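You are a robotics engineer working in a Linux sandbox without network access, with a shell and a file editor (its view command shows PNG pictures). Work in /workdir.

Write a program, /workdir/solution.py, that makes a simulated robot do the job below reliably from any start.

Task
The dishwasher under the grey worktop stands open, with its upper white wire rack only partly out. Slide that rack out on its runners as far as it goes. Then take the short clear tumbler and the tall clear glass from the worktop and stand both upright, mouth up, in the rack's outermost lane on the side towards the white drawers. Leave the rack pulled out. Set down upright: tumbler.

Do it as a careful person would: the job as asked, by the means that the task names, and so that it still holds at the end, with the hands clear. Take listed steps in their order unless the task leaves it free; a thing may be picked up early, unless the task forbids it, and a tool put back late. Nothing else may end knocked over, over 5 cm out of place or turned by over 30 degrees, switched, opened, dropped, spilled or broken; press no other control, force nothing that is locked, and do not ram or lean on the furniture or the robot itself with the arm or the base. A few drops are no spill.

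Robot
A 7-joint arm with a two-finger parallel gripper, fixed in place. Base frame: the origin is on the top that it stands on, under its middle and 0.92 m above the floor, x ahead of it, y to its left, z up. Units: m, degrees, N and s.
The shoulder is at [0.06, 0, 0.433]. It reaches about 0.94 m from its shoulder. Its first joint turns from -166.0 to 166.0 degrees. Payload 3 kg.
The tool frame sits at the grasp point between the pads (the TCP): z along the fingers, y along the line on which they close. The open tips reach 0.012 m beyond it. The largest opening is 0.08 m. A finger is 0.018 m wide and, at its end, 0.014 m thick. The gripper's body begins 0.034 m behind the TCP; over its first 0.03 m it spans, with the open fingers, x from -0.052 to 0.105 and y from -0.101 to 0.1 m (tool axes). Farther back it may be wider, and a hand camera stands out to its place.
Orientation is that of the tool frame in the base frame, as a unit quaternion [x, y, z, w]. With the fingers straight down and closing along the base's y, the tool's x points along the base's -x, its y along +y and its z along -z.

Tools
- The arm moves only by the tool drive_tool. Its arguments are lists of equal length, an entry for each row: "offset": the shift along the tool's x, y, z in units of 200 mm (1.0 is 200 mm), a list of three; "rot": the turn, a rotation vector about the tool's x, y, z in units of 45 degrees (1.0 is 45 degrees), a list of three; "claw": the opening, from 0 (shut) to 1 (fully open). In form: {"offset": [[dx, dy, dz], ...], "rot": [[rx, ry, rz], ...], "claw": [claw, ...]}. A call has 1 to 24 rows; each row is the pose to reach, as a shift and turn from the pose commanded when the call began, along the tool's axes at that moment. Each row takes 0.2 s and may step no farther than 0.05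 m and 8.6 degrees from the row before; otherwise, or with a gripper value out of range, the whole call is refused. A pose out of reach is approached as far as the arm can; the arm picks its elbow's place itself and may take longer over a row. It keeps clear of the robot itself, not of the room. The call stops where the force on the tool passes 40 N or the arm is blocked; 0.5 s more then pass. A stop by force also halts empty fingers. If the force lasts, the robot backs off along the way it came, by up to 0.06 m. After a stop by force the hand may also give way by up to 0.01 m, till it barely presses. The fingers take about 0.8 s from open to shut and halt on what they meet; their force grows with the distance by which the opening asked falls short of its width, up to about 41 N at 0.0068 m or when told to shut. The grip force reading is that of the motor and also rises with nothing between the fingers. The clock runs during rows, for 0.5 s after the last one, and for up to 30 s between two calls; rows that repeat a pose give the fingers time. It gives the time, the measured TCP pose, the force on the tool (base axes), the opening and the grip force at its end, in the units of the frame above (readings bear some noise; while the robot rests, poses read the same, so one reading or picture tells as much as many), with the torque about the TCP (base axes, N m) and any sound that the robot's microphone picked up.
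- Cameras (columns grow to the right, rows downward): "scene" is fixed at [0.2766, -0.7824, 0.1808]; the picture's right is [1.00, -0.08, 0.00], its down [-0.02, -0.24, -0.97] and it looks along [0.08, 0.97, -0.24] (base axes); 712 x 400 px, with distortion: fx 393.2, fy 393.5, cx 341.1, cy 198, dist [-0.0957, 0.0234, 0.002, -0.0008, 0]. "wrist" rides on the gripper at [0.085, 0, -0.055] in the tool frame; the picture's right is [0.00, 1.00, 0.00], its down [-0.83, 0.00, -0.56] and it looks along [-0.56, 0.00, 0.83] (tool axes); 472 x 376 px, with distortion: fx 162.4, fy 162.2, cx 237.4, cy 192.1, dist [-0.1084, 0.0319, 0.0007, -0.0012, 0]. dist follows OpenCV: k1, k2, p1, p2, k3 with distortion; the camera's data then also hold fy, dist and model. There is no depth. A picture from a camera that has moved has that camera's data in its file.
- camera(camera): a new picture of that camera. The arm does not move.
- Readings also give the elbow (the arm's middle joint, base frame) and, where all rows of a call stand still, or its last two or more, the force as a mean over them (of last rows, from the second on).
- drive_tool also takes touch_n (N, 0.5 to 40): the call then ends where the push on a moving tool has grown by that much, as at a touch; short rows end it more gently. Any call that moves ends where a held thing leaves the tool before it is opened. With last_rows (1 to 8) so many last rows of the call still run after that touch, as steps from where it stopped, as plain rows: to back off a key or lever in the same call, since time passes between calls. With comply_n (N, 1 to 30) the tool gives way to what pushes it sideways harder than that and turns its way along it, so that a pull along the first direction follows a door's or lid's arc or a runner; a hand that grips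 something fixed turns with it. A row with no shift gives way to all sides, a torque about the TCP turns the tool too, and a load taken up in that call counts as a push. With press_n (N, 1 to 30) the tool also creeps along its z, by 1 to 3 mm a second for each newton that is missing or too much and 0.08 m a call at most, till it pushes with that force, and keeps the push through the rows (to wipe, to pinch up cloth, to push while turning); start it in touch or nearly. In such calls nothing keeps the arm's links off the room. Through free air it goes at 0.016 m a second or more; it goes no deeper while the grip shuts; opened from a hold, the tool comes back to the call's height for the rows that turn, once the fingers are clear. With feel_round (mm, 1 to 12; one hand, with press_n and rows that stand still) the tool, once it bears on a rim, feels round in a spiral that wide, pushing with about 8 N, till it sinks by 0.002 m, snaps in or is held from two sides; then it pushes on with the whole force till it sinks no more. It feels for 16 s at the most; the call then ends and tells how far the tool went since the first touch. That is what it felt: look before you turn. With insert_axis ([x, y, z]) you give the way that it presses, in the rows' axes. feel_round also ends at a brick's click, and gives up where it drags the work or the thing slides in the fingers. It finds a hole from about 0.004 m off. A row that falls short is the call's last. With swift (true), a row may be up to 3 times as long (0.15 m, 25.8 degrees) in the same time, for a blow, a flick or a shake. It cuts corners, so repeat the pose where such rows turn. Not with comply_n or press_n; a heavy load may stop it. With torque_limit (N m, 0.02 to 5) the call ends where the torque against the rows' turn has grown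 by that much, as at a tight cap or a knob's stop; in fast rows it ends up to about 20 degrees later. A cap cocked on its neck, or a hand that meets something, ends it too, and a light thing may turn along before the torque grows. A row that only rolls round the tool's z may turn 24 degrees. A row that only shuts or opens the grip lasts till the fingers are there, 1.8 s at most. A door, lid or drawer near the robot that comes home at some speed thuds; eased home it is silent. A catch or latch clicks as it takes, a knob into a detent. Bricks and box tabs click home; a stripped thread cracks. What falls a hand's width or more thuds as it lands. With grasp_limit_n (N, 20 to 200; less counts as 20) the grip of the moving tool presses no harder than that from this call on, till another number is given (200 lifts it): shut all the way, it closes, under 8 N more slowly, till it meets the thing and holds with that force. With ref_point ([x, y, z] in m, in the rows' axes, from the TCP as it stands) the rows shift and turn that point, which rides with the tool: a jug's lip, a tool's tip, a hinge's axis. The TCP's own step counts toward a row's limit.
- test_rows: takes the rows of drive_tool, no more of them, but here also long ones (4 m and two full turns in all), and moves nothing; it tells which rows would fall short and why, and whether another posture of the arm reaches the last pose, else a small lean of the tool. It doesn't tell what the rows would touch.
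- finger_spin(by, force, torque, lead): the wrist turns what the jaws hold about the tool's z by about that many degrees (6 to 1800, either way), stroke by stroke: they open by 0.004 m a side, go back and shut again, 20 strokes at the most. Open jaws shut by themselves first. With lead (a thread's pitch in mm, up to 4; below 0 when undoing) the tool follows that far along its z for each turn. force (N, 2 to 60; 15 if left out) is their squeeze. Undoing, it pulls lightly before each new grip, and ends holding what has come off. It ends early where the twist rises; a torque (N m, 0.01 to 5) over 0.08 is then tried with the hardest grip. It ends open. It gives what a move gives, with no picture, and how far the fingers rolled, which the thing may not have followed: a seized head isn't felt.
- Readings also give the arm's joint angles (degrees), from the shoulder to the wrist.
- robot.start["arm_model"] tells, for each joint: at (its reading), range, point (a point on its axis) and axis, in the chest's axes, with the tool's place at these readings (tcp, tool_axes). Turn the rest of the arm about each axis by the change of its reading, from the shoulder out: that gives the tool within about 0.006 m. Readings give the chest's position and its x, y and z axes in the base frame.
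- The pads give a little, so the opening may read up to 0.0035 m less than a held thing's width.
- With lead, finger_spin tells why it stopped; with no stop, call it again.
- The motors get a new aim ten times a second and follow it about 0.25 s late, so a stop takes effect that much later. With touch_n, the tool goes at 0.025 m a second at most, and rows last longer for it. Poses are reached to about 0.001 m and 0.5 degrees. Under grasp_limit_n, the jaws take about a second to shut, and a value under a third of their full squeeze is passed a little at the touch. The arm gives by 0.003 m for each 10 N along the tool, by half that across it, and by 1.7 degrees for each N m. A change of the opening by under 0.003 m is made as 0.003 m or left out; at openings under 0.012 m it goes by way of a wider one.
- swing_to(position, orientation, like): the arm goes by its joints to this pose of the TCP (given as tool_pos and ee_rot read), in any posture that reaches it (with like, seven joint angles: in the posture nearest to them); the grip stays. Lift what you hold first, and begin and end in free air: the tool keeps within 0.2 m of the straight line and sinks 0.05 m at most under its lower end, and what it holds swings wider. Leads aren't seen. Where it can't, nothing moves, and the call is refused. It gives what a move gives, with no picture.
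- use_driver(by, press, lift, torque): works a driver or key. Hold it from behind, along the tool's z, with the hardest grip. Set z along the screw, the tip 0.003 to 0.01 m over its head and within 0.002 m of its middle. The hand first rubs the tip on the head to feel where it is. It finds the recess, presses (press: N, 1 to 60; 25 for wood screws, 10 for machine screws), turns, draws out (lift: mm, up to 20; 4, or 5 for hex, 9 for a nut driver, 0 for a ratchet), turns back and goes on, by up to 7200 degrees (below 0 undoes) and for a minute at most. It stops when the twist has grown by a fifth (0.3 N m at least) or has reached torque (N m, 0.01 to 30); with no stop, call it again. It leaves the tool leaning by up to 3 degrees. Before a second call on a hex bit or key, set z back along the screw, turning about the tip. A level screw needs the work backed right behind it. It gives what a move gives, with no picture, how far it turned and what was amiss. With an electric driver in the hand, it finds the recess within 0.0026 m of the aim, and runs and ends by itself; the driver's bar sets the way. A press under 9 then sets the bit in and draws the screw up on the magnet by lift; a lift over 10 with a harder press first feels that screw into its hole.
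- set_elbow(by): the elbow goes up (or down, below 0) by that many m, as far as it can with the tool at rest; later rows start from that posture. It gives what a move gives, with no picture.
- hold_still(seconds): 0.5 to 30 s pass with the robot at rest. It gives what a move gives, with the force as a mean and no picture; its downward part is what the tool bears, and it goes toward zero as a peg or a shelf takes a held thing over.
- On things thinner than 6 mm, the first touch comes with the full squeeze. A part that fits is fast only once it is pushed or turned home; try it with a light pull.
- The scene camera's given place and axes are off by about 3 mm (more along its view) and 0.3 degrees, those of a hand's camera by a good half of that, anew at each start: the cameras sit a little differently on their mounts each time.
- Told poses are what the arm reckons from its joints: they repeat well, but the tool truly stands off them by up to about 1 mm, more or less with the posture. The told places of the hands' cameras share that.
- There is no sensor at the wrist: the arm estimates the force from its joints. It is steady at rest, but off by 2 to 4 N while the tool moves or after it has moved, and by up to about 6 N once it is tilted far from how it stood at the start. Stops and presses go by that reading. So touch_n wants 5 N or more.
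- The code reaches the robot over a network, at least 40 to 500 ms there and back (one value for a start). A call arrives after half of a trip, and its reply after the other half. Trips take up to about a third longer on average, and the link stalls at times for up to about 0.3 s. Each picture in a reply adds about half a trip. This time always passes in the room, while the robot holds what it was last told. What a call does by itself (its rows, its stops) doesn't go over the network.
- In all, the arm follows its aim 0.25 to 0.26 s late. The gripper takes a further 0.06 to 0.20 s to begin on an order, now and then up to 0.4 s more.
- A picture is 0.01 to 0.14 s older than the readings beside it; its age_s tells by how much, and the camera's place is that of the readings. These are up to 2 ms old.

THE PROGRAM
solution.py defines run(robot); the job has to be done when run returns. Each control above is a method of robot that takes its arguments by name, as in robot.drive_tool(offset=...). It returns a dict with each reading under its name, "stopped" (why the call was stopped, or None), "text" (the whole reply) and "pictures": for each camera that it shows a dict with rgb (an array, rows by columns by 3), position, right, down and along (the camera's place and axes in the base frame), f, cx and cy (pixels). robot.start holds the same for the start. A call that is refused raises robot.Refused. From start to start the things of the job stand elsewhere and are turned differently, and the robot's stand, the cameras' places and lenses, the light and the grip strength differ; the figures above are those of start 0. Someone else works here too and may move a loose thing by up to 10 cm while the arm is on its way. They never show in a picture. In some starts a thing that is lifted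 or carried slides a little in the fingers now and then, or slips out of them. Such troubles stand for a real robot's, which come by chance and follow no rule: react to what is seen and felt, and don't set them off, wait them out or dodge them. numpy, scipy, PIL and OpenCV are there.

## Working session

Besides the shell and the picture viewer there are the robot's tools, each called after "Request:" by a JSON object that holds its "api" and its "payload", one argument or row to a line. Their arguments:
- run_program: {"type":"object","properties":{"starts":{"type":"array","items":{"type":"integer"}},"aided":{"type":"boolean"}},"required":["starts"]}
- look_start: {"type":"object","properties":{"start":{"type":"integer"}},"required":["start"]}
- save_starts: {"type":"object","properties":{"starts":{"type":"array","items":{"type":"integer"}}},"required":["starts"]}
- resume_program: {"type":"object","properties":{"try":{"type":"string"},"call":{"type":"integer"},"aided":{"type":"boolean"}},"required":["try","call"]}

Start 0 reads:
time_s: 0.0
tool_pos: [0.4929, 0.1519, 0.2675]
ee_rot: [0.002, 1.0, 0.001, 0.0]
wrist_force: [0.0, 0.0, 0.0]
wrist_torque: [0.0, 0.0, 0.0]
grip_width: 0.08
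gripper_force: 0.0
joint angles: [18.7, 1.1, 0.6, 145.1, 0.1, 33.8, 19.4]
elbow: [0.1431, 0.0291, 0.7469]
chest position: [0.0, -0.0001, 0.4329]
chest axes: [[1.0, -0.0002, 0.0], [0.0002, 1.0, 0.0], [0.0, 0.0, 1.0]]
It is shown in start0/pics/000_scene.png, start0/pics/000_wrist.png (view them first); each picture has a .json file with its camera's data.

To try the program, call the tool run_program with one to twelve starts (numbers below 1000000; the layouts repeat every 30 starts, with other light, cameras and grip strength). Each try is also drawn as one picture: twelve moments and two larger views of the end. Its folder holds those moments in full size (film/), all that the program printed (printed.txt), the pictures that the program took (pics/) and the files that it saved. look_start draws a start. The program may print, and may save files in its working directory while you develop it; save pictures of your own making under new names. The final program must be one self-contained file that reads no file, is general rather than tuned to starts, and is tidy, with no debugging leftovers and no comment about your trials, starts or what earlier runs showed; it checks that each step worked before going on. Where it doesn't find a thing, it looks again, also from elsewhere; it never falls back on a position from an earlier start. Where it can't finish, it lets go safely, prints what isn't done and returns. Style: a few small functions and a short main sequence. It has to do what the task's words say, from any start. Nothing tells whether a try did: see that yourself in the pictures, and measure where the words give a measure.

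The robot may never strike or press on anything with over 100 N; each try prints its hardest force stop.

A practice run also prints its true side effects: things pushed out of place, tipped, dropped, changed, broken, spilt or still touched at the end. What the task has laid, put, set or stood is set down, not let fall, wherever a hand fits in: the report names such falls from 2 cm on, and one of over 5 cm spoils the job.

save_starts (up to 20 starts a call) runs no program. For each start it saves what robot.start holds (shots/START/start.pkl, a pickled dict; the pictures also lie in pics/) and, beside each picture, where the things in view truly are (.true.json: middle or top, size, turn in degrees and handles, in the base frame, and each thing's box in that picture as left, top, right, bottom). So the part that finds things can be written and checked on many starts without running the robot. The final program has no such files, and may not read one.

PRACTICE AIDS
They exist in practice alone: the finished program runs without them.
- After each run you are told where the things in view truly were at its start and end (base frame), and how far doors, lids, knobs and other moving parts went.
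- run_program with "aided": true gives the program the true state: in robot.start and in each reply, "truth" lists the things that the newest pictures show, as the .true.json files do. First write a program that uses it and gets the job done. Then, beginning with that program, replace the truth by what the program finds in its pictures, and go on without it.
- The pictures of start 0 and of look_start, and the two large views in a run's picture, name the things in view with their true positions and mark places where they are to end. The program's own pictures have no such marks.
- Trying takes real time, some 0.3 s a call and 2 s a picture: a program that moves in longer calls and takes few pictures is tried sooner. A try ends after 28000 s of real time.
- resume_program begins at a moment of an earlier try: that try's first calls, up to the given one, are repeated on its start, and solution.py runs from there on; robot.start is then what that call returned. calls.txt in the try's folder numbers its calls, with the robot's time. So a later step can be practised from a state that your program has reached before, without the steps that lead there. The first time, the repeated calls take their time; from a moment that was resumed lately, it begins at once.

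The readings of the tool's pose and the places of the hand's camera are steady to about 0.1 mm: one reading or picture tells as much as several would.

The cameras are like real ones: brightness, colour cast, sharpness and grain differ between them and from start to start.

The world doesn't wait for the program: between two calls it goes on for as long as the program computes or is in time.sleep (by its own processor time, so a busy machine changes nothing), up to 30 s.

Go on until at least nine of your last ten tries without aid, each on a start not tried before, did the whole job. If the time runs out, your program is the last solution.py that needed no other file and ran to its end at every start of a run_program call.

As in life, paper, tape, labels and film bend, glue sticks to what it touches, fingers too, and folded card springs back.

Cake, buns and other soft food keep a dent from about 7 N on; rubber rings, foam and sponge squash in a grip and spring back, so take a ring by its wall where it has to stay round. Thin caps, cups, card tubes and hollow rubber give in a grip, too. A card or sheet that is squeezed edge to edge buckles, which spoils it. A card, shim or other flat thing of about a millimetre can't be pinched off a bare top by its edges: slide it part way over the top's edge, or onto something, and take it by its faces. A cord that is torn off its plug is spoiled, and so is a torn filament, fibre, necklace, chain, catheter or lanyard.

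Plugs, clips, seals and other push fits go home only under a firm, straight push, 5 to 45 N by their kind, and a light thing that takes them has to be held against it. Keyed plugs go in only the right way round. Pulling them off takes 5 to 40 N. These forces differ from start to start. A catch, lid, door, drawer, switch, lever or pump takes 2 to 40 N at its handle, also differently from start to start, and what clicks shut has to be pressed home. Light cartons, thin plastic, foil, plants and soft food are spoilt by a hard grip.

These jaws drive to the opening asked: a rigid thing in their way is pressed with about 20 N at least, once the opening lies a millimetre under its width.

```bash
cd /workdir; ls -laR . | head -50; cat start0/pics/*.json; nproc; python3 -c "import numpy, scipy, cv2; print(numpy.__version__, scipy.__version__, cv2.__version__)"; python3 --version
```

```text
.:
total 16
drwxr-xr-x  4 agent agent 4096 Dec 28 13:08 .
drwxr-xr-x 22 root  root  4096 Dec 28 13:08 ..
drwxr-xr-x  2 agent agent 4096 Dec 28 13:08 pics
drwxr-xr-x  3 agent agent 4096 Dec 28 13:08 start0

./pics:
total 8
drwxr-xr-x 2 agent agent 4096 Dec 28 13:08 .
drwxr-xr-x 4 agent agent 4096 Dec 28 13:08 ..

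./start0:
total 12
drwxr-xr-x 3 agent agent 4096 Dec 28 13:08 .
drwxr-xr-x 4 agent agent 4096 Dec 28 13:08 ..
drwxr-xr-x 2 agent agent 4096 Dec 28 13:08 pics

./start0/pics:
total 688
drwxr-xr-x 2 agent agent   4096 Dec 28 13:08 .
drwxr-xr-x 3 agent agent   4096 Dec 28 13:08 ..
-rw-r--r-- 1 agent agent    277 Jan  1  1970 000_scene.json
-rw-r--r-- 1 agent agent 455969 Jan  1  1970 000_scene.png
-rw-r--r-- 1 agent agent    274 Jan  1  1970 000_wrist.json
-rw-r--r-- 1 agent agent 226103 Jan  1  1970 000_wrist.png
{"position": [0.2766, -0.7824, 0.1808], "right": [0.9969, -0.0782, 0.0], "down": [-0.0191, -0.2438, -0.9696], "along": [0.0758, 0.9667, -0.2446], "f": 393.2, "cx": 341.1, "cy": 198.0, "fy": 393.5, "dist": [-0.0957, 0.0234, 0.002, -0.0008, 0], "model": "radial", "age_s": 0.033}{"position": [0.4083, 0.1524, 0.3221], "right": [0.0034, 1.0, 0.0009], "down": [0.8261, -0.0033, 0.5635], "along": [0.5635, -0.0012, -0.8261], "f": 162.4, "cx": 237.4, "cy": 192.1, "fy": 162.2, "dist": [-0.1084, 0.0319, 0.0007, -0.0012, 0], "model": "radial", "age_s": 0.03}2
2.3.5 1.16.1 4.12.0
Python 3.13.15
```

View /workdir/start0/pics/000_scene.png

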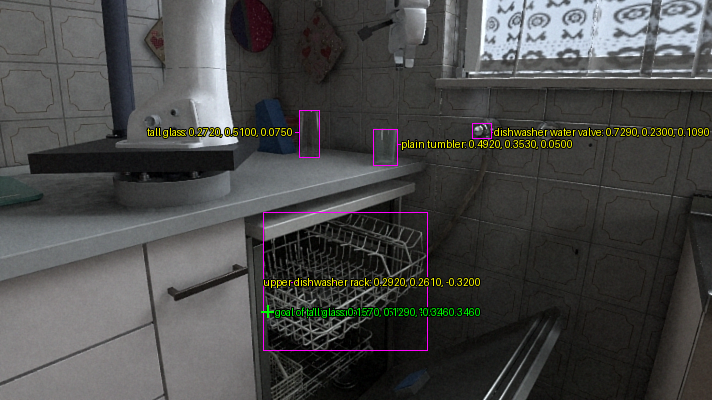

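View /workdir/start0/pics/000_wrist.png

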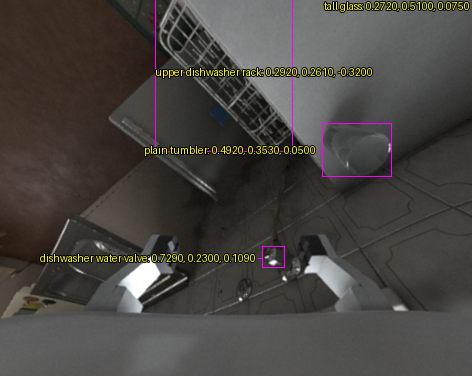

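Request:
{"api": "save_starts", "payload": {
  "starts": [0,1,2,3,4,5,6,7,8,9,10,11,12,13,14,15,16,17,18,19]
}}

```text
shots/0: start.pkl, pics/000_scene.true.json, pics/000_wrist.true.json
shots/1: start.pkl, pics/000_scene.true.json, pics/000_wrist.true.json
shots/2: start.pkl, pics/000_scene.true.json, pics/000_wrist.true.json
shots/3: start.pkl, pics/000_scene.true.json, pics/000_wrist.true.json
shots/4: start.pkl, pics/000_scene.true.json, pics/000_wrist.true.json
shots/5: start.pkl, pics/000_scene.true.json, pics/000_wrist.true.json
shots/6: start.pkl, pics/000_scene.true.json, pics/000_wrist.true.json
shots/7: start.pkl, pics/000_scene.true.json, pics/000_wrist.true.json
shots/8: start.pkl, pics/000_scene.true.json, pics/000_wrist.true.json
shots/9: start.pkl, pics/000_scene.true.json, pics/000_wrist.true.json
shots/10: start.pkl, pics/000_scene.true.json, pics/000_wrist.true.json
shots/11: start.pkl, pics/000_scene.true.json, pics/000_wrist.true.json
shots/12: start.pkl, pics/000_scene.true.json, pics/000_wrist.true.json
shots/13: start.pkl, pics/000_scene.true.json, pics/000_wrist.true.json
shots/14: start.pkl, pics/000_scene.true.json, pics/000_wrist.true.json
shots/15: start.pkl, pics/000_scene.true.json, pics/000_wrist.true.json
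shots/16: start.pkl, pics/000_scene.true.json, pics/000_wrist.true.json
shots/17: start.pkl, pics/000_scene.true.json, pics/000_wrist.true.json
shots/18: start.pkl, pics/000_scene.true.json, pics/000_wrist.true.json
shots/19: start.pkl, pics/000_scene.true.json, pics/000_wrist.true.json
```

Request:
{"api": "look_start", "payload": {
  "start": 1
}}

```text
time_s: 0.0
tool_pos: [0.5116, -0.2269, 0.2328]
ee_rot: [0.0, 1.0, 0.0, 0.0]
wrist_force: [0.0, 0.0, 0.0]
wrist_torque: [0.0, 0.0, 0.0]
grip_width: 0.0799
gripper_force: 0.0
joint angles: [-25.3, 12.2, -1.3, 136.5, 0.5, 31.4, -27.0]
elbow: [0.1922, -0.065, 0.725]
chest position: [-0.0001, -0.0002, 0.433]
chest axes: [[1.0, 0.0, 0.0], [0.0, 1.0, 0.0], [0.0, 0.0, 1.0]]
pictures: runs/002_start1/pics/000_scene.png, runs/002_start1/pics/000_wrist.png
```

Request:
{"api": "save_starts", "payload": {
  "starts": [20,21,22,23,24,25,26,27,28,29]
}}

```text
shots/20: start.pkl, pics/000_scene.true.json, pics/000_wrist.true.json
shots/21: start.pkl, pics/000_scene.true.json, pics/000_wrist.true.json
shots/22: start.pkl, pics/000_scene.true.json, pics/000_wrist.true.json
shots/23: start.pkl, pics/000_scene.true.json, pics/000_wrist.true.json
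shots/24: start.pkl, pics/000_scene.true.json, pics/000_wrist.true.json
shots/25: start.pkl, pics/000_scene.true.json, pics/000_wrist.true.json
shots/26: start.pkl, pics/000_scene.true.json, pics/000_wrist.true.json
shots/27: start.pkl, pics/000_scene.true.json, pics/000_wrist.true.json
shots/28: start.pkl, pics/000_scene.true.json, pics/000_wrist.true.json
shots/29: start.pkl, pics/000_scene.true.json, pics/000_wrist.true.json
```

```bash
cd /workdir; ls -R shots/0; cat shots/0/pics/*.true.json; python3 -c "
import pickle
d=pickle.load(open('shots/0/start.pkl','rb'))
for k,v in d.items():
    if k=='pictures':
        for c,p in v.items():
            print(c,{a:(b if a!='rgb' else b.shape) for a,b in p.items()})
    else: print(k,repr(v))
"
```

```text
shots/0:
pics
start.pkl

shots/0/pics:
000_scene.json
000_scene.png
000_scene.true.json
000_wrist.json
000_wrist.png
000_wrist.true.json
{"time_s": 0.0, "things": [{"name": "upper dishwasher rack", "centre": [0.292, 0.261, -0.32], "handles": [[0.456, 0.1, -0.252]], "moves": "slides", "axis": [0.71, -0.71, 0.0], "now": 0.18, "shut_open": [0.0, 0.44], "box": [263, 212, 427, 350]}, {"name": "plain tumbler", "centre": [0.492, 0.353, 0.05], "size": [0.068, 0.065, 0.1], "yaw": 11.0, "tilt": 0, "foot_top_z": [0.0, 0.1], "box": [373, 129, 397, 165]}, {"name": "upper rack glass lane", "top": [0.157, 0.129, -0.346], "size": [0.08, 0.4], "yaw": 45.0}, {"name": "tall glass", "centre": [0.272, 0.51, 0.075], "size": [0.064, 0.062, 0.15], "yaw": 64.0, "tilt": 0, "foot_top_z": [0.0, 0.15], "box": [299, 110, 319, 157]}, {"name": "dishwasher water valve", "centre": [0.729, 0.23, 0.109], "handles": [[0.728, 0.229, 0.109]], "moves": "turns", "axis": [-0.71, -0.71, 0.0], "pivot": [0.78, 0.281, 0.109], "now": 180.0, "shut_open": [0.0, 180.0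], "box": [472, 123, 491, 138]}]}{"time_s": 0.0, "things": [{"name": "upper dishwasher rack", "centre": [0.292, 0.261, -0.32], "handles": [[0.456, 0.1, -0.252]], "moves": "slides", "axis": [0.71, -0.71, 0.0], "now": 0.18, "shut_open": [0.0, 0.44], "box": [155, -9, 292, 151]}, {"name": "plain tumbler", "centre": [0.492, 0.353, 0.05], "size": [0.068, 0.065, 0.1], "yaw": 11.0, "tilt": 0, "foot_top_z": [0.0, 0.1], "box": [322, 123, 391, 176]}, {"name": "upper rack glass lane", "top": [0.157, 0.129, -0.346], "size": [0.08, 0.4], "yaw": 45.0}, {"name": "tall glass", "centre": [0.272, 0.51, 0.075], "size": [0.064, 0.062, 0.15], "yaw": 64.0, "tilt": 0, "foot_top_z": [0.0, 0.15], "box": [547, -128, 639, -49]}, {"name": "dishwasher water valve", "centre": [0.729, 0.23, 0.109], "handles": [[0.728, 0.229, 0.109]], "moves": "turns", "axis": [-0.71, -0.71, 0.0], "pivot": [0.78, 0.281, 0.109], "now": 180.0, "shut_open": [0.0, 180.0], "box": [262, 246, 284, 267]}]}stopped None
text 'time_s: 0.0\ntool_pos: [0.4929, 0.1519, 0.2675]\nee_rot: [0.002, 1.0, 0.001, 0.0]\nwrist_force: [0.0, 0.0, 0.0]\nwrist_torque: [0.0, 0.0, 0.0]\ngrip_width: 0.08\ngripper_force: 0.0\njoint angles: [18.7, 1.1, 0.6, 145.1, 0.1, 33.8, 19.4]\nelbow: [0.1431, 0.0291, 0.7469]\nchest position: [0.0, -0.0001, 0.4329]\nchest axes: [[1.0, -0.0002, 0.0], [0.0002, 1.0, 0.0], [0.0, 0.0, 1.0]]'
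time_s 0.0
tool_pos [0.4929, 0.1519, 0.2675]
ee_rot [0.002, 1.0, 0.001, 0.0]
wrist_force [0.0, 0.0, 0.0]
wrist_torque [0.0, 0.0, 0.0]
grip_width 0.08
gripper_force 0.0
joint angles [18.7, 1.1, 0.6, 145.1, 0.1, 33.8, 19.4]
elbow [0.1431, 0.0291, 0.7469]
chest position [0.0, -0.0001, 0.4329]
chest axes [[1.0, -0.0002, 0.0], [0.0002, 1.0, 0.0], [0.0, 0.0, 1.0]]
scene {'position': array([ 0.2766, -0.7824,  0.1808]), 'right': array([ 0.9969, -0.0782,  0.    ]), 'down': array([-0.0191, -0.2438, -0.9696]), 'along': array([ 0.0758,  0.9667, -0.2446]), 'f': 393.2, 'cx': 341.1, 'cy': 198.0, 'fy': 393.5, 'dist': array([-0.0957,  0.0234,  0.002 , -0.0008,  0.    ]), 'model': 'radial', 'age_s': 0.033, 'rgb': (400, 712, 3)}
wrist {'position': array([0.4083, 0.1524, 0.3221]), 'right': array([3.4e-03, 1.0e+00, 9.0e-04]), 'down': array([ 0.8261, -0.0033,  0.5635]), 'along': array([ 0.5635, -0.0012, -0.8261]), 'f': 162.4, 'cx': 237.4, 'cy': 192.1, 'fy': 162.2, 'dist': array([-0.1084,  0.0319,  0.0007, -0.0012,  0.    ]), 'model': 'radial', 'age_s': 0.03, 'rgb': (376, 472, 3)}
arm_model {'at': [18.72, 1.07, 0.64, 145.07, 0.08, 33.85, 19.44], 'range': [[-164.0, 164.0], [-99.0, 99.0], [-164.0, 164.0], [6.0, 174.0], [-164.0, 164.0], [-33.0, 179.0], [-209.0, 119.0]], 'point': [[0.06, 0.0, 0.0], [0.06, 0.0, 0.0], [0.0656, 0.0019, 0.316], [0.1434, 0.0292, 0.3144], [0.4099, 0.1229, 0.0415], [0.4099, 0.1229, 0.0415], [0.4929, 0.1521, -0.0655]], 'axis': [[0.0, 0.0, 1.0], [-0.3209, 0.9471, 0.0], [0.0177, 0.006, 0.9998], [-0.3315, 0.9434, 0.0002], [0.5255, 0.1849, -0.8305], [-0.3304, 0.9438, 0.001], [-0.0002, 0.001, -1.0]], 'slides': [False, False, False, False, False, False, False], 'tcp': [0.4929, 0.1522, -0.1655], 'tool_axes': [[-1.0, 0.0025, 0.0002], [0.0025, 1.0, 0.001], [-0.0002, 0.001, -1.0]]}
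```

View /workdir/runs/002_start1/pics/000_scene.png

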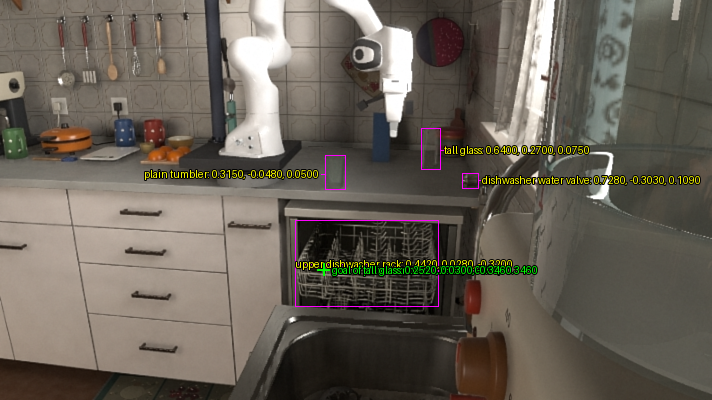

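View /workdir/runs/002_start1/pics/000_wrist.png

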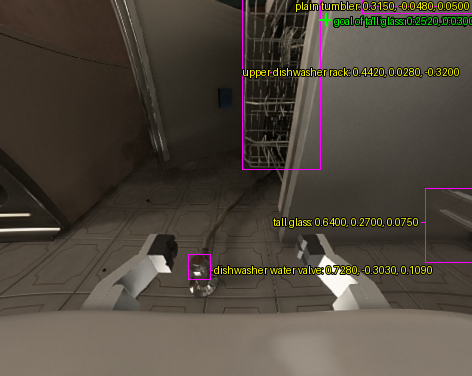

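```bash
cd /workdir; cat > tab.py <<'E'
import pickle, json, numpy as np
np.set_printoptions(precision=3, suppress=True, linewidth=200)
for s in range(30):
    d=pickle.load(open(f'shots/{s}/start.pkl','rb'))
    T={}
    for c in ('scene','wrist'):
        for t in json.load(open(f'shots/{s}/pics/000_{c}.true.json'))['things']: T[t['name']]=t
    r=T.get('upper dishwasher rack'); 
    sc=d['pictures']['scene']
    print(s,'tool',d['tool_pos'],d['ee_rot'],'cam',sc['position'],sc['along'],sc['f'],sc['rgb'].shape, d['pictures']['wrist']['f'], d['pictures']['wrist']['rgb'].shape)
    for n,t in T.items():
        print('    ',n,{k:v for k,v in t.items() if k not in('name','box','moves','shut_open','tilt','foot_top_z','pivot')})
E
python3 tab.py
```

```text
0 tool [0.4929, 0.1519, 0.2675] [0.002, 1.0, 0.001, 0.0] cam [ 0.277 -0.782  0.181] [ 0.076  0.967 -0.245] 393.2 (400, 712, 3) 162.4 (376, 472, 3)
     upper dishwasher rack {'centre': [0.292, 0.261, -0.32], 'handles': [[0.456, 0.1, -0.252]], 'axis': [0.71, -0.71, 0.0], 'now': 0.18}
     plain tumbler {'centre': [0.492, 0.353, 0.05], 'size': [0.068, 0.065, 0.1], 'yaw': 11.0}
     upper rack glass lane {'top': [0.157, 0.129, -0.346], 'size': [0.08, 0.4], 'yaw': 45.0}
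     tall glass {'centre': [0.272, 0.51, 0.075], 'size': [0.064, 0.062, 0.15], 'yaw': 64.0}
     dishwasher water valve {'centre': [0.729, 0.23, 0.109], 'handles': [[0.728, 0.229, 0.109]], 'axis': [-0.71, -0.71, 0.0], 'now': 180.0}
1 tool [0.5116, -0.2269, 0.2328] [0.0, 1.0, 0.0, 0.0] cam [ 0.549 -1.688  0.488] [-0.127  0.944 -0.304] 513.0 (400, 712, 3) 162.4 (376, 472, 3)
     upper dishwasher rack {'centre': [0.442, 0.028, -0.32], 'handles': [[0.444, -0.202, -0.252]], 'axis': [0.0, -1.0, 0.0], 'now': 0.18}
     plain tumbler {'centre': [0.315, -0.048, 0.05], 'size': [0.068, 0.065, 0.1], 'yaw': 152.0}
     upper rack glass lane {'top': [0.252, 0.03, -0.346], 'size': [0.08, 0.4], 'yaw': 0.0}
     tall glass {'centre': [0.64, 0.27, 0.075], 'size': [0.064, 0.062, 0.15], 'yaw': -82.0}
     dishwasher water valve {'centre': [0.728, -0.303, 0.109], 'handles': [[0.727, -0.303, 0.109]], 'axis': [-1.0, 0.0, 0.0], 'now': 180.0}
2 tool [0.4833, -0.0444, 0.3055] [0.001, 1.0, 0.0, 0.0] cam [ 0.824 -0.523  0.312] [-0.56   0.74  -0.373] 371.1 (400, 712, 3) 162.4 (376, 472, 3)
     upper dishwasher rack {'centre': [0.292, 0.332, -0.32], 'handles': [[0.456, 0.171, -0.252]], 'axis': [0.71, -0.71, 0.0], 'now': 0.18}
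     plain tumbler {'centre': [0.489, 0.508, 0.05], 'size': [0.068, 0.065, 0.1], 'yaw': -161.0}
     upper rack glass lane {'top': [0.157, 0.199, -0.346], 'size': [0.08, 0.4], 'yaw': 45.0}
     tall glass {'centre': [0.347, 0.578, 0.075], 'size': [0.064, 0.062, 0.15], 'yaw': 27.0}
3 tool [0.3598, -0.4255, 0.2242] [0.0, 1.0, 0.001, -0.001] cam [-0.008 -0.839  0.369] [ 0.371  0.831 -0.415] 375.0 (400, 712, 3) 162.4 (376, 472, 3)
     upper dishwasher rack {'centre': [0.442, 0.028, -0.32], 'handles': [[0.444, -0.202, -0.252]], 'axis': [0.0, -1.0, 0.0], 'now': 0.18}
     plain tumbler {'centre': [0.525, 0.25, 0.05], 'size': [0.068, 0.065, 0.1], 'yaw': 81.0}
     upper rack glass lane {'top': [0.252, 0.03, -0.346], 'size': [0.08, 0.4], 'yaw': 0.0}
     tall glass {'centre': [0.702, 0.044, 0.075], 'size': [0.064, 0.062, 0.15], 'yaw': 175.0}
     dishwasher water valve {'centre': [0.728, -0.303, 0.109], 'handles': [[0.727, -0.303, 0.109]], 'axis': [-1.0, 0.0, 0.0], 'now': 180.0}
4 tool [0.4183, 0.2455, 0.2396] [0.0, 1.0, 0.0, 0.0] cam [ 0.513 -0.937  0.127] [-0.25   0.946 -0.207] 357.6 (400, 712, 3) 162.4 (376, 472, 3)
     upper dishwasher rack {'centre': [0.442, 0.028, -0.32], 'handles': [[0.444, -0.202, -0.252]], 'axis': [0.0, -1.0, 0.0], 'now': 0.18}
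     plain tumbler {'centre': [0.531, 0.077, 0.05], 'size': [0.068, 0.065, 0.1], 'yaw': 59.0}
     upper rack glass lane {'top': [0.252, 0.03, -0.346], 'size': [0.08, 0.4], 'yaw': 0.0}
     tall glass {'centre': [0.505, 0.264, 0.075], 'size': [0.064, 0.062, 0.15], 'yaw': 4.0}
     blue slotted block {'centre': [0.602, 0.393, 0.093], 'size': [0.068, 0.136, 0.186], 'yaw': 3.0}
     beige pot holder {'centre': [0.396, 0.588, 0.387], 'size': [0.29, 0.01, 0.319], 'yaw': 0.0}
     pink pot holder pad {'centre': [0.785, 0.355, 0.375], 'corners': [[0.796, 0.491, 0.376], [0.796, 0.491, 0.376], [0.795, 0.222, 0.373], [0.795, 0.222, 0.373]], 'top_z': 0.516, 'own_corners': [[0.796, 0.491, 0.376], [0.784, 0.349, 0.239], [0.795, 0.222, 0.373], [0.787, 0.356, 0.516]], 'lies_open': 0.1}
     salt pot lid {'centre': [0.734, 0.495, 0.1], 'size': [0.12, 0.12, 0.036], 'yaw': 0.0}
5 tool [0.3328, 0.3277, 0.2558] [0.0, 1.0, 0.0, 0.0] cam [ 1.009 -0.381  0.338] [-0.757  0.504 -0.416] 351.0 (400, 712, 3) 162.4 (376, 472, 3)
     upper dishwasher rack {'centre': [0.292, 0.261, -0.32], 'handles': [[0.456, 0.1, -0.252]], 'axis': [0.71, -0.71, 0.0], 'now': 0.18}
     plain tumbler {'centre': [0.337, 0.402, 0.05], 'size': [0.068, 0.065, 0.1], 'yaw': 162.0}
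     upper rack glass lane {'top': [0.157, 0.129, -0.346], 'size': [0.08, 0.4], 'yaw': 45.0}
     tall glass {'centre': [0.193, 0.613, 0.075], 'size': [0.064, 0.062, 0.15], 'yaw': -168.0}
     blue slotted block {'centre': [0.017, 0.502, 0.093], 'size': [0.068, 0.136, 0.186], 'yaw': 48.0}
     pink pot holder pad {'centre': [0.304, 0.735, 0.375], 'corners': [[0.215, 0.839, 0.376], [0.215, 0.839, 0.376], [0.405, 0.648, 0.373], [0.405, 0.648, 0.373]], 'top_z': 0.516, 'own_corners': [[0.215, 0.839, 0.376], [0.307, 0.731, 0.239], [0.405, 0.648, 0.373], [0.305, 0.737, 0.516]], 'lies_open': 0.1}
     dishwasher water valve {'centre': [0.729, 0.23, 0.109], 'handles': [[0.728, 0.229, 0.109]], 'axis': [-0.71, -0.71, 0.0], 'now': 180.0}
6 tool [0.5161, 0.0796, 0.3088] [0.0, 1.0, 0.0, 0.0] cam [-0.354 -0.748  0.223] [ 0.741  0.616 -0.269] 426.0 (400, 712, 3) 162.4 (376, 472, 3)
     upper dishwasher rack {'centre': [0.442, 0.028, -0.32], 'handles': [[0.444, -0.202, -0.252]], 'axis': [0.0, -1.0, 0.0], 'now': 0.18}
     plain tumbler {'centre': [0.631, 0.239, 0.05], 'size': [0.068, 0.065, 0.1], 'yaw': -98.0}
     upper rack glass lane {'top': [0.252, 0.03, -0.346], 'size': [0.08, 0.4], 'yaw': 0.0}
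     tall glass {'centre': [0.383, 0.222, 0.075], 'size': [0.064, 0.062, 0.15], 'yaw': -157.0}
     pink pot holder pad {'centre': [0.785, 0.355, 0.375], 'corners': [[0.796, 0.491, 0.376], [0.796, 0.491, 0.376], [0.795, 0.222, 0.373], [0.795, 0.222, 0.373]], 'top_z': 0.516, 'own_corners': [[0.796, 0.491, 0.376], [0.784, 0.349, 0.239], [0.795, 0.222, 0.373], [0.787, 0.356, 0.516]], 'lies_open': 0.1}
     blue slotted block {'centre': [0.454, 0.393, 0.093], 'size': [0.068, 0.136, 0.186], 'yaw': 3.0}
7 tool [0.4541, 0.17, 0.2658] [0.0, 1.0, 0.0, 0.0] cam [ 0.963 -0.883  0.275] [-0.552  0.801 -0.232] 513.0 (400, 712, 3) 162.4 (376, 472, 3)
     upper dishwasher rack {'centre': [0.292, 0.332, -0.32], 'handles': [[0.456, 0.171, -0.252]], 'axis': [0.71, -0.71, 0.0], 'now': 0.18}
     plain tumbler {'centre': [0.092, 0.371, 0.05], 'size': [0.068, 0.065, 0.1], 'yaw': 62.0}
     upper rack glass lane {'top': [0.157, 0.199, -0.346], 'size': [0.08, 0.4], 'yaw': 45.0}
     tall glass {'centre': [0.267, 0.414, 0.075], 'size': [0.064, 0.062, 0.15], 'yaw': 111.0}
     dishwasher water valve {'centre': [0.729, 0.301, 0.109], 'handles': [[0.728, 0.3, 0.109]], 'axis': [-0.71, -0.71, 0.0], 'now': 180.0}
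8 tool [0.3292, -0.3027, 0.2549] [0.0, 1.0, 0.0, 0.0] cam [ 0.017 -0.947  0.208] [ 0.316  0.914 -0.253] 412.2 (400, 712, 3) 162.4 (376, 472, 3)
     upper dishwasher rack {'centre': [0.442, 0.028, -0.32], 'handles': [[0.444, -0.202, -0.252]], 'axis': [0.0, -1.0, 0.0], 'now': 0.18}
     plain tumbler {'centre': [0.412, 0.151, 0.05], 'size': [0.068, 0.065, 0.1], 'yaw': 145.0}
     upper rack glass lane {'top': [0.252, 0.03, -0.346], 'size': [0.08, 0.4], 'yaw': 0.0}
     tall glass {'centre': [0.509, 0.029, 0.075], 'size': [0.064, 0.062, 0.15], 'yaw': -6.0}
     dishwasher water valve {'centre': [0.728, -0.303, 0.109], 'handles': [[0.727, -0.303, 0.109]], 'axis': [-1.0, 0.0, 0.0], 'now': 180.0}
9 tool [0.4585, 0.3125, 0.2404] [-0.001, 1.0, 0.001, 0.001] cam [ 0.716 -0.601  0.356] [-0.492  0.747 -0.448] 374.1 (400, 712, 3) 162.4 (376, 472, 3)
     upper dishwasher rack {'centre': [0.292, 0.261, -0.32], 'handles': [[0.456, 0.1, -0.252]], 'axis': [0.71, -0.71, 0.0], 'now': 0.18}
     plain tumbler {'centre': [0.36, 0.539, 0.05], 'size': [0.068, 0.065, 0.1], 'yaw': -132.0}
     upper rack glass lane {'top': [0.157, 0.129, -0.346], 'size': [0.08, 0.4], 'yaw': 45.0}
     tall glass {'centre': [0.099, 0.496, 0.075], 'size': [0.064, 0.062, 0.15], 'yaw': -126.0}
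     dishwasher water valve {'centre': [0.729, 0.23, 0.109], 'handles': [[0.728, 0.229, 0.109]], 'axis': [-0.71, -0.71, 0.0], 'now': 180.0}
10 tool [0.4151, 0.3183, 0.2799] [0.0, 1.0, 0.0, 0.0] cam [ 0.737 -0.605  0.375] [-0.478  0.777 -0.409] 388.8 (400, 712, 3) 162.4 (376, 472, 3)
     upper dishwasher rack {'centre': [0.292, 0.332, -0.32], 'handles': [[0.456, 0.171, -0.252]], 'axis': [0.71, -0.71, 0.0], 'now': 0.18}
     plain tumbler {'centre': [0.215, 0.445, 0.05], 'size': [0.068, 0.065, 0.1], 'yaw': -130.0}
     tall glass {'centre': [0.397, 0.667, 0.075], 'size': [0.064, 0.062, 0.15], 'yaw': 23.0}
     dishwasher water valve {'centre': [0.729, 0.301, 0.109], 'handles': [[0.728, 0.3, 0.109]], 'axis': [-0.71, -0.71, 0.0], 'now': 180.0}
11 tool [0.5176, 0.0104, 0.3016] [0.0, 1.0, 0.0, -0.001] cam [ 0.103 -0.98   0.357] [ 0.094  0.912 -0.4  ] 380.8 (400, 712, 3) 162.4 (376, 472, 3)
     upper dishwasher rack {'centre': [0.342, 0.028, -0.32], 'handles': [[0.344, -0.202, -0.252]], 'axis': [0.0, -1.0, 0.0], 'now': 0.18}
     plain tumbler {'centre': [0.558, 0.241, 0.05], 'size': [0.068, 0.065, 0.1], 'yaw': 44.0}
     upper rack glass lane {'top': [0.152, 0.03, -0.346], 'size': [0.08, 0.4], 'yaw': 0.0}
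     tall glass {'centre': [0.327, 0.21, 0.075], 'size': [0.064, 0.062, 0.15], 'yaw': -161.0}
     dishwasher water valve {'centre': [0.628, -0.303, 0.109], 'handles': [[0.627, -0.303, 0.109]], 'axis': [-1.0, 0.0, 0.0], 'now': 180.0}
     pink pot holder pad {'centre': [0.685, 0.355, 0.375], 'corners': [[0.696, 0.491, 0.376], [0.696, 0.491, 0.376], [0.695, 0.222, 0.373], [0.695, 0.222, 0.373]], 'top_z': 0.516, 'own_corners': [[0.696, 0.491, 0.376], [0.684, 0.349, 0.239], [0.695, 0.222, 0.373], [0.687, 0.356, 0.516]], 'lies_open': 0.1}
12 tool [0.4114, -0.2838, 0.2389] [0.001, 1.0, 0.0, 0.0] cam [ 0.077 -0.987  0.154] [ 0.232  0.949 -0.212] 428.7 (400, 712, 3) 162.4 (376, 472, 3)
     upper dishwasher rack {'centre': [0.442, 0.028, -0.32], 'handles': [[0.444, -0.202, -0.252]], 'axis': [0.0, -1.0, 0.0], 'now': 0.18}
     plain tumbler {'centre': [0.556, 0.272, 0.05], 'size': [0.068, 0.065, 0.1], 'yaw': -3.0}
     upper rack glass lane {'top': [0.252, 0.03, -0.346], 'size': [0.08, 0.4], 'yaw': 0.0}
     tall glass {'centre': [0.68, 0.263, 0.075], 'size': [0.064, 0.062, 0.15], 'yaw': -76.0}
     dishwasher water valve {'centre': [0.728, -0.303, 0.109], 'handles': [[0.727, -0.303, 0.109]], 'axis': [-1.0, 0.0, 0.0], 'now': 180.0}
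13 tool [0.4154, -0.2503, 0.2255] [0.0, 1.0, 0.0, 0.0] cam [ 0.004 -0.951  0.126] [ 0.336  0.927 -0.168] 426.6 (400, 712, 3) 162.4 (376, 472, 3)
     upper dishwasher rack {'centre': [0.442, 0.028, -0.32], 'handles': [[0.444, -0.202, -0.252]], 'axis': [0.0, -1.0, 0.0], 'now': 0.18}
     plain tumbler {'centre': [0.49, 0.06, 0.05], 'size': [0.068, 0.065, 0.1], 'yaw': -6.0}
     upper rack glass lane {'top': [0.252, 0.03, -0.346], 'size': [0.08, 0.4], 'yaw': 0.0}
     tall glass {'centre': [0.561, -0.043, 0.075], 'size': [0.064, 0.062, 0.15], 'yaw': 84.0}
     dishwasher water valve {'centre': [0.728, -0.303, 0.109], 'handles': [[0.727, -0.303, 0.109]], 'axis': [-1.0, 0.0, 0.0], 'now': 180.0}
14 tool [0.4813, 0.061, 0.2863] [0.001, 1.0, 0.0, 0.0] cam [ 0.106 -1.204  0.489] [ 0.06   0.904 -0.422] 480.6 (400, 712, 3) 162.4 (376, 472, 3)
     upper dishwasher rack {'centre': [0.342, 0.028, -0.32], 'handles': [[0.344, -0.202, -0.252]], 'axis': [0.0, -1.0, 0.0], 'now': 0.18}
     plain tumbler {'centre': [0.393, 0.007, 0.05], 'size': [0.068, 0.065, 0.1], 'yaw': 19.0}
     upper rack glass lane {'top': [0.152, 0.03, -0.346], 'size': [0.08, 0.4], 'yaw': 0.0}
     tall glass {'centre': [0.293, 0.273, 0.075], 'size': [0.064, 0.062, 0.15], 'yaw': 71.0}
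     pink pot holder pad {'centre': [0.685, 0.355, 0.375], 'corners': [[0.696, 0.491, 0.376], [0.696, 0.491, 0.376], [0.695, 0.222, 0.373], [0.695, 0.222, 0.373]], 'top_z': 0.516, 'own_corners': [[0.696, 0.491, 0.376], [0.684, 0.349, 0.239], [0.695, 0.222, 0.373], [0.687, 0.356, 0.516]], 'lies_open': 0.1}
     dishwasher water valve {'centre': [0.628, -0.303, 0.109], 'handles': [[0.627, -0.303, 0.109]], 'axis': [-1.0, 0.0, 0.0], 'now': 180.0}
15 tool [0.2623, 0.3072, 0.3286] [-0.001, 1.0, -0.001, -0.001] cam [ 1.102 -0.205  0.291] [-0.813  0.456 -0.362] 357.7 (400, 712, 3) 162.4 (376, 472, 3)
     upper dishwasher rack {'centre': [0.292, 0.332, -0.32], 'handles': [[0.456, 0.171, -0.252]], 'axis': [0.71, -0.71, 0.0], 'now': 0.18}
     plain tumbler {'centre': [0.345, 0.266, 0.05], 'size': [0.068, 0.065, 0.1], 'yaw': -159.0}
     tall glass {'centre': [0.513, 0.451, 0.075], 'size': [0.064, 0.062, 0.15], 'yaw': 131.0}
     blue slotted block {'centre': [0.19, 0.605, 0.093], 'size': [0.068, 0.136, 0.186], 'yaw': 48.0}
16 tool [0.3368, 0.3495, 0.1205] [-0.001, 1.0, 0.0, 0.0] cam [ 0.731 -0.276  0.201] [-0.653  0.68  -0.334] 495.1 (400, 712, 3) 162.4 (376, 472, 3)
     upper dishwasher rack {'centre': [-0.028, 0.442, -0.32], 'handles': [[0.202, 0.444, -0.252]], 'axis': [1.0, 0.0, 0.0], 'now': 0.18}
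     plain tumbler {'centre': [-0.107, 0.401, 0.05], 'size': [0.068, 0.065, 0.1], 'yaw': -178.0}
     tall glass {'centre': [-0.014, 0.408, 0.075], 'size': [0.064, 0.062, 0.15], 'yaw': 75.0}
     dishwasher water valve {'centre': [0.303, 0.728, 0.109], 'handles': [[0.303, 0.727, 0.109]], 'axis': [0.0, -1.0, 0.0], 'now': 180.0}
17 tool [0.3551, 0.2636, 0.2289] [0.0, 1.0, 0.0, 0.0] cam [ 0.834 -0.522  0.285] [-0.607  0.687 -0.4  ] 422.1 (400, 712, 3) 162.4 (376, 472, 3)
     upper dishwasher rack {'centre': [0.292, 0.332, -0.32], 'handles': [[0.456, 0.171, -0.252]], 'axis': [0.71, -0.71, 0.0], 'now': 0.18}
     plain tumbler {'centre': [0.246, 0.303, 0.05], 'size': [0.068, 0.065, 0.1], 'yaw': 80.0}
     upper rack glass lane {'top': [0.157, 0.199, -0.346], 'size': [0.08, 0.4], 'yaw': 45.0}
     tall glass {'centre': [0.333, 0.436, 0.075], 'size': [0.064, 0.062, 0.15], 'yaw': 173.0}
     dishwasher water valve {'centre': [0.729, 0.301, 0.109], 'handles': [[0.728, 0.3, 0.109]], 'axis': [-0.71, -0.71, 0.0], 'now': 180.0}
18 tool [0.4644, 0.0618, 0.3089] [0.0, 1.0, 0.0, 0.0] cam [ 1.072 -0.747  0.473] [-0.613  0.694 -0.378] 496.1 (400, 712, 3) 162.4 (376, 472, 3)
     upper dishwasher rack {'centre': [0.292, 0.332, -0.32], 'handles': [[0.456, 0.171, -0.252]], 'axis': [0.71, -0.71, 0.0], 'now': 0.18}
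     plain tumbler {'centre': [0.295, 0.689, 0.05], 'size': [0.068, 0.065, 0.1], 'yaw': 180.0}
     upper rack glass lane {'top': [0.157, 0.199, -0.346], 'size': [0.08, 0.4], 'yaw': 45.0}
     tall glass {'centre': [0.148, 0.638, 0.075], 'size': [0.064, 0.062, 0.15], 'yaw': -37.0}
     dishwasher water valve {'centre': [0.729, 0.301, 0.109], 'handles': [[0.728, 0.3, 0.109]], 'axis': [-0.71, -0.71, 0.0], 'now': 180.0}
19 tool [0.5155, -0.0212, 0.2552] [0.0, 1.0, 0.0, 0.0] cam [ 0.064 -1.268  0.392] [ 0.181  0.929 -0.323] 513.0 (400, 712, 3) 162.4 (376, 472, 3)
     upper dishwasher rack {'centre': [0.442, 0.028, -0.32], 'handles': [[0.444, -0.202, -0.252]], 'axis': [0.0, -1.0, 0.0], 'now': 0.18}
     plain tumbler {'centre': [0.423, 0.066, 0.05], 'size': [0.068, 0.065, 0.1], 'yaw': 92.0}
     upper rack glass lane {'top': [0.252, 0.03, -0.346], 'size': [0.08, 0.4], 'yaw': 0.0}
     tall glass {'centre': [0.668, 0.14, 0.075], 'size': [0.064, 0.062, 0.15], 'yaw': -157.0}
     dishwasher water valve {'centre': [0.728, -0.303, 0.109], 'handles': [[0.727, -0.303, 0.109]], 'axis': [-1.0, 0.0, 0.0], 'now': 180.0}
     blue slotted block {'centre': [0.562, 0.341, 0.093], 'size': [0.068, 0.136, 0.186], 'yaw': 3.0}
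20 tool [0.4638, 0.1802, 0.2575] [0.0, 1.0, 0.0, 0.0] cam [ 0.661 -0.586  0.344] [-0.417  0.816 -0.4  ] 373.1 (400, 712, 3) 162.4 (376, 472, 3)
     upper dishwasher rack {'centre': [0.292, 0.332, -0.32], 'handles': [[0.456, 0.171, -0.252]], 'axis': [0.71, -0.71, 0.0], 'now': 0.18}
     plain tumbler {'centre': [0.197, 0.388, 0.05], 'size': [0.068, 0.065, 0.1], 'yaw': -48.0}
     upper rack glass lane {'top': [0.157, 0.199, -0.346], 'size': [0.08, 0.4], 'yaw': 45.0}
     tall glass {'centre': [0.156, 0.531, 0.075], 'size': [0.064, 0.062, 0.15], 'yaw': 66.0}
     dishwasher water valve {'centre': [0.729, 0.301, 0.109], 'handles': [[0.728, 0.3, 0.109]], 'axis': [-0.71, -0.71, 0.0], 'now': 180.0}
21 tool [0.233, 0.3855, 0.3073] [0.0, 1.0, 0.0, 0.0] cam [ 1.134 -0.178  0.385] [-0.807  0.401 -0.432] 369.7 (400, 712, 3) 162.4 (376, 472, 3)
     upper dishwasher rack {'centre': [0.292, 0.332, -0.32], 'handles': [[0.456, 0.171, -0.252]], 'axis': [0.71, -0.71, 0.0], 'now': 0.18}
     plain tumbler {'centre': [0.202, 0.618, 0.05], 'size': [0.068, 0.065, 0.1], 'yaw': -179.0}
     upper rack glass lane {'top': [0.157, 0.199, -0.346], 'size': [0.08, 0.4], 'yaw': 45.0}
     tall glass {'centre': [0.255, 0.748, 0.075], 'size': [0.064, 0.062, 0.15], 'yaw': 102.0}
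     pink pot holder pad {'centre': [0.305, 0.806, 0.375], 'corners': [[0.216, 0.91, 0.376], [0.216, 0.91, 0.376], [0.405, 0.719, 0.373], [0.405, 0.719, 0.373]], 'top_z': 0.516, 'own_corners': [[0.216, 0.91, 0.376], [0.307, 0.801, 0.239], [0.405, 0.719, 0.373], [0.305, 0.808, 0.516]], 'lies_open': 0.1}
22 tool [0.3015, 0.3932, 0.3139] [0.0, 1.0, 0.0, 0.0] cam [ 0.733 -0.639  0.243] [-0.479  0.831 -0.282] 396.6 (400, 712, 3) 162.4 (376, 472, 3)
     upper dishwasher rack {'centre': [0.292, 0.332, -0.32], 'handles': [[0.456, 0.171, -0.252]], 'axis': [0.71, -0.71, 0.0], 'now': 0.18}
     plain tumbler {'centre': [0.398, 0.302, 0.05], 'size': [0.068, 0.065, 0.1], 'yaw': 28.0}
     upper rack glass lane {'top': [0.157, 0.199, -0.346], 'size': [0.08, 0.4], 'yaw': 45.0}
     tall glass {'centre': [0.347, 0.622, 0.075], 'size': [0.064, 0.062, 0.15], 'yaw': -74.0}
     pink pot holder pad {'centre': [0.305, 0.806, 0.375], 'corners': [[0.216, 0.91, 0.376], [0.216, 0.91, 0.376], [0.405, 0.719, 0.373], [0.405, 0.719, 0.373]], 'top_z': 0.516, 'own_corners': [[0.216, 0.91, 0.376], [0.307, 0.801, 0.239], [0.405, 0.719, 0.373], [0.305, 0.808, 0.516]], 'lies_open': 0.1}
23 tool [0.4667, -0.1988, 0.2993] [0.0, 1.0, 0.0, 0.0] cam [ 0.965 -0.513  0.249] [-0.725  0.626 -0.287] 389.7 (400, 712, 3) 162.4 (376, 472, 3)
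     upper dishwasher rack {'centre': [0.222, 0.261, -0.32], 'handles': [[0.386, 0.1, -0.252]], 'axis': [0.71, -0.71, 0.0], 'now': 0.18}
     plain tumbler {'centre': [0.327, 0.298, 0.05], 'size': [0.068, 0.065, 0.1], 'yaw': 84.0}
     upper rack glass lane {'top': [0.086, 0.129, -0.346], 'size': [0.08, 0.4], 'yaw': 45.0}
     tall glass {'centre': [0.324, 0.536, 0.075], 'size': [0.064, 0.062, 0.15], 'yaw': 161.0}
24 tool [0.4062, -0.2655, 0.3216] [0.0, 1.0, 0.0, 0.0] cam [ 0.389 -0.951  0.272] [-0.18   0.919 -0.352] 358.5 (400, 712, 3) 162.4 (376, 472, 3)
     upper dishwasher rack {'centre': [0.342, 0.028, -0.32], 'handles': [[0.344, -0.202, -0.252]], 'axis': [0.0, -1.0, 0.0], 'now': 0.18}
     plain tumbler {'centre': [0.368, 0.16, 0.05], 'size': [0.068, 0.065, 0.1], 'yaw': 83.0}
     upper rack glass lane {'top': [0.152, 0.03, -0.346], 'size': [0.08, 0.4], 'yaw': 0.0}
     tall glass {'centre': [0.505, 0.119, 0.075], 'size': [0.064, 0.062, 0.15], 'yaw': -89.0}
     dishwasher water valve {'centre': [0.628, -0.303, 0.109], 'handles': [[0.627, -0.303, 0.109]], 'axis': [-1.0, 0.0, 0.0], 'now': 180.0}
25 tool [0.4117, 0.3567, 0.3099] [0.0, 1.0, 0.0, 0.0] cam [ 1.015 -0.321  0.266] [-0.805  0.491 -0.334] 358.4 (400, 712, 3) 162.4 (376, 472, 3)
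     upper dishwasher rack {'centre': [0.222, 0.261, -0.32], 'handles': [[0.386, 0.1, -0.252]], 'axis': [0.71, -0.71, 0.0], 'now': 0.18}
     plain tumbler {'centre': [0.359, 0.286, 0.05], 'size': [0.068, 0.065, 0.1], 'yaw': -116.0}
     upper rack glass lane {'top': [0.086, 0.129, -0.346], 'size': [0.08, 0.4], 'yaw': 45.0}
     tall glass {'centre': [0.349, 0.46, 0.075], 'size': [0.064, 0.062, 0.15], 'yaw': -6.0}
     dishwasher water valve {'centre': [0.659, 0.23, 0.109], 'handles': [[0.658, 0.229, 0.109]], 'axis': [-0.71, -0.71, 0.0], 'now': 180.0}
     pink pot holder pad {'centre': [0.234, 0.735, 0.375], 'corners': [[0.145, 0.839, 0.376], [0.145, 0.839, 0.376], [0.335, 0.648, 0.373], [0.335, 0.648, 0.373]], 'top_z': 0.516, 'own_corners': [[0.145, 0.839, 0.376], [0.237, 0.73, 0.239], [0.335, 0.648, 0.373], [0.235, 0.737, 0.516]], 'lies_open': 0.1}
26 tool [0.4407, 0.1948, 0.1203] [-0.002, 1.0, 0.0, 0.001] cam [1.017 0.357 0.143] [-0.958 -0.069 -0.28 ] 498.1 (400, 712, 3) 162.4 (376, 472, 3)
     upper dishwasher rack {'centre': [-0.028, 0.442, -0.32], 'handles': [[0.202, 0.444, -0.252]], 'axis': [1.0, 0.0, 0.0], 'now': 0.18}
     plain tumbler {'centre': [-0.131, 0.432, 0.05], 'size': [0.068, 0.065, 0.1], 'yaw': 52.0}
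     upper rack glass lane {'top': [-0.03, 0.252, -0.346], 'size': [0.08, 0.4], 'yaw': 90.0}
     tall glass {'centre': [-0.134, 0.609, 0.075], 'size': [0.064, 0.062, 0.15], 'yaw': -113.0}
27 tool [0.4795, 0.2889, 0.2773] [0.0, 1.0, 0.0, 0.0] cam [ 0.524 -0.697  0.193] [-0.229  0.94  -0.252] 409.7 (400, 712, 3) 162.4 (376, 472, 3)
     upper dishwasher rack {'centre': [0.292, 0.332, -0.32], 'handles': [[0.456, 0.171, -0.252]], 'axis': [0.71, -0.71, 0.0], 'now': 0.18}
     plain tumbler {'centre': [0.306, 0.551, 0.05], 'size': [0.068, 0.065, 0.1], 'yaw': 129.0}
     upper rack glass lane {'top': [0.157, 0.199, -0.346], 'size': [0.08, 0.4], 'yaw': 45.0}
     tall glass {'centre': [-0.009, 0.37, 0.075], 'size': [0.064, 0.062, 0.15], 'yaw': 18.0}
     dishwasher water valve {'centre': [0.729, 0.301, 0.109], 'handles': [[0.728, 0.3, 0.109]], 'axis': [-0.71, -0.71, 0.0], 'now': 180.0}
28 tool [0.4897, -0.2677, 0.2967] [0.001, 1.0, 0.0, 0.0] cam [-0.012 -0.849  0.237] [ 0.389  0.871 -0.3  ] 382.4 (400, 712, 3) 162.4 (376, 472, 3)
     upper dishwasher rack {'centre': [0.442, 0.028, -0.32], 'handles': [[0.444, -0.202, -0.252]], 'axis': [0.0, -1.0, 0.0], 'now': 0.18}
     plain tumbler {'centre': [0.705, 0.096, 0.05], 'size': [0.068, 0.065, 0.1], 'yaw': 40.0}
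     upper rack glass lane {'top': [0.252, 0.03, -0.346], 'size': [0.08, 0.4], 'yaw': 0.0}
     tall glass {'centre': [0.47, 0.31, 0.075], 'size': [0.064, 0.062, 0.15], 'yaw': -116.0}
     dishwasher water valve {'centre': [0.728, -0.303, 0.109], 'handles': [[0.727, -0.303, 0.109]], 'axis': [-1.0, 0.0, 0.0], 'now': 180.0}
29 tool [0.5557, 0.0653, 0.2474] [0.0, 1.0, 0.0, -0.001] cam [-0.082 -1.324  0.225] [ 0.268  0.946 -0.183] 513.0 (400, 712, 3) 162.4 (376, 472, 3)
     upper dishwasher rack {'centre': [0.392, 0.028, -0.32], 'handles': [[0.394, -0.202, -0.252]], 'axis': [0.0, -1.0, 0.0], 'now': 0.18}
     plain tumbler {'centre': [0.652, 0.008, 0.05], 'size': [0.068, 0.065, 0.1], 'yaw': -49.0}
     upper rack glass lane {'top': [0.202, 0.03, -0.346], 'size': [0.08, 0.4], 'yaw': 0.0}
     tall glass {'centre': [0.719, 0.292, 0.075], 'size': [0.064, 0.062, 0.15], 'yaw': -74.0}
     pink pot holder pad {'centre': [0.735, 0.355, 0.375], 'corners': [[0.746, 0.491, 0.376], [0.746, 0.491, 0.376], [0.745, 0.222, 0.373], [0.745, 0.222, 0.373]], 'top_z': 0.516, 'own_corners': [[0.746, 0.491, 0.376], [0.734, 0.349, 0.239], [0.745, 0.222, 0.373], [0.737, 0.356, 0.516]], 'lies_open': 0.1}
     blue slotted block {'centre': [0.548, 0.393, 0.093], 'size': [0.068, 0.136, 0.186], 'yaw': 3.0}
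     dishwasher water valve {'centre': [0.678, -0.303, 0.109], 'handles': [[0.677, -0.303, 0.109]], 'axis': [-1.0, 0.0, 0.0], 'now': 180.0}
```

```bash
cd /workdir; cat > mont.py <<'E'
import cv2, numpy as np, sys
def mont(ims, cols):
    h=max(i.shape[0] for i in ims); w=max(i.shape[1] for i in ims)
    rows=(len(ims)+cols-1)//cols
    M=np.zeros((rows*h,cols*w,3),np.uint8)
    for k,i in enumerate(ims):
        M[k//cols*h:k//cols*h+i.shape[0],k%cols*w:k%cols*w+i.shape[1]]=i
    return M
if __name__=='__main__':
  for c,cols,n in (('scene',3,15),('wrist',4,15)):
    for j in range(0,30,n):
        ims=[]
        for s in range(j,j+n):
            im=cv2.imread(f'shots/{s}/pics/000_{c}.png'); cv2.putText(im,str(s),(5,25),0,0.9,(0,255,255),2); ims.append(im)
        cv2.imwrite(f'pics/m_{c}_{j}.png',mont(ims,cols))
E
python3 mont.py; ls pics
```

```text
m_scene_0.png
m_scene_15.png
m_wrist_0.png
m_wrist_15.png
```

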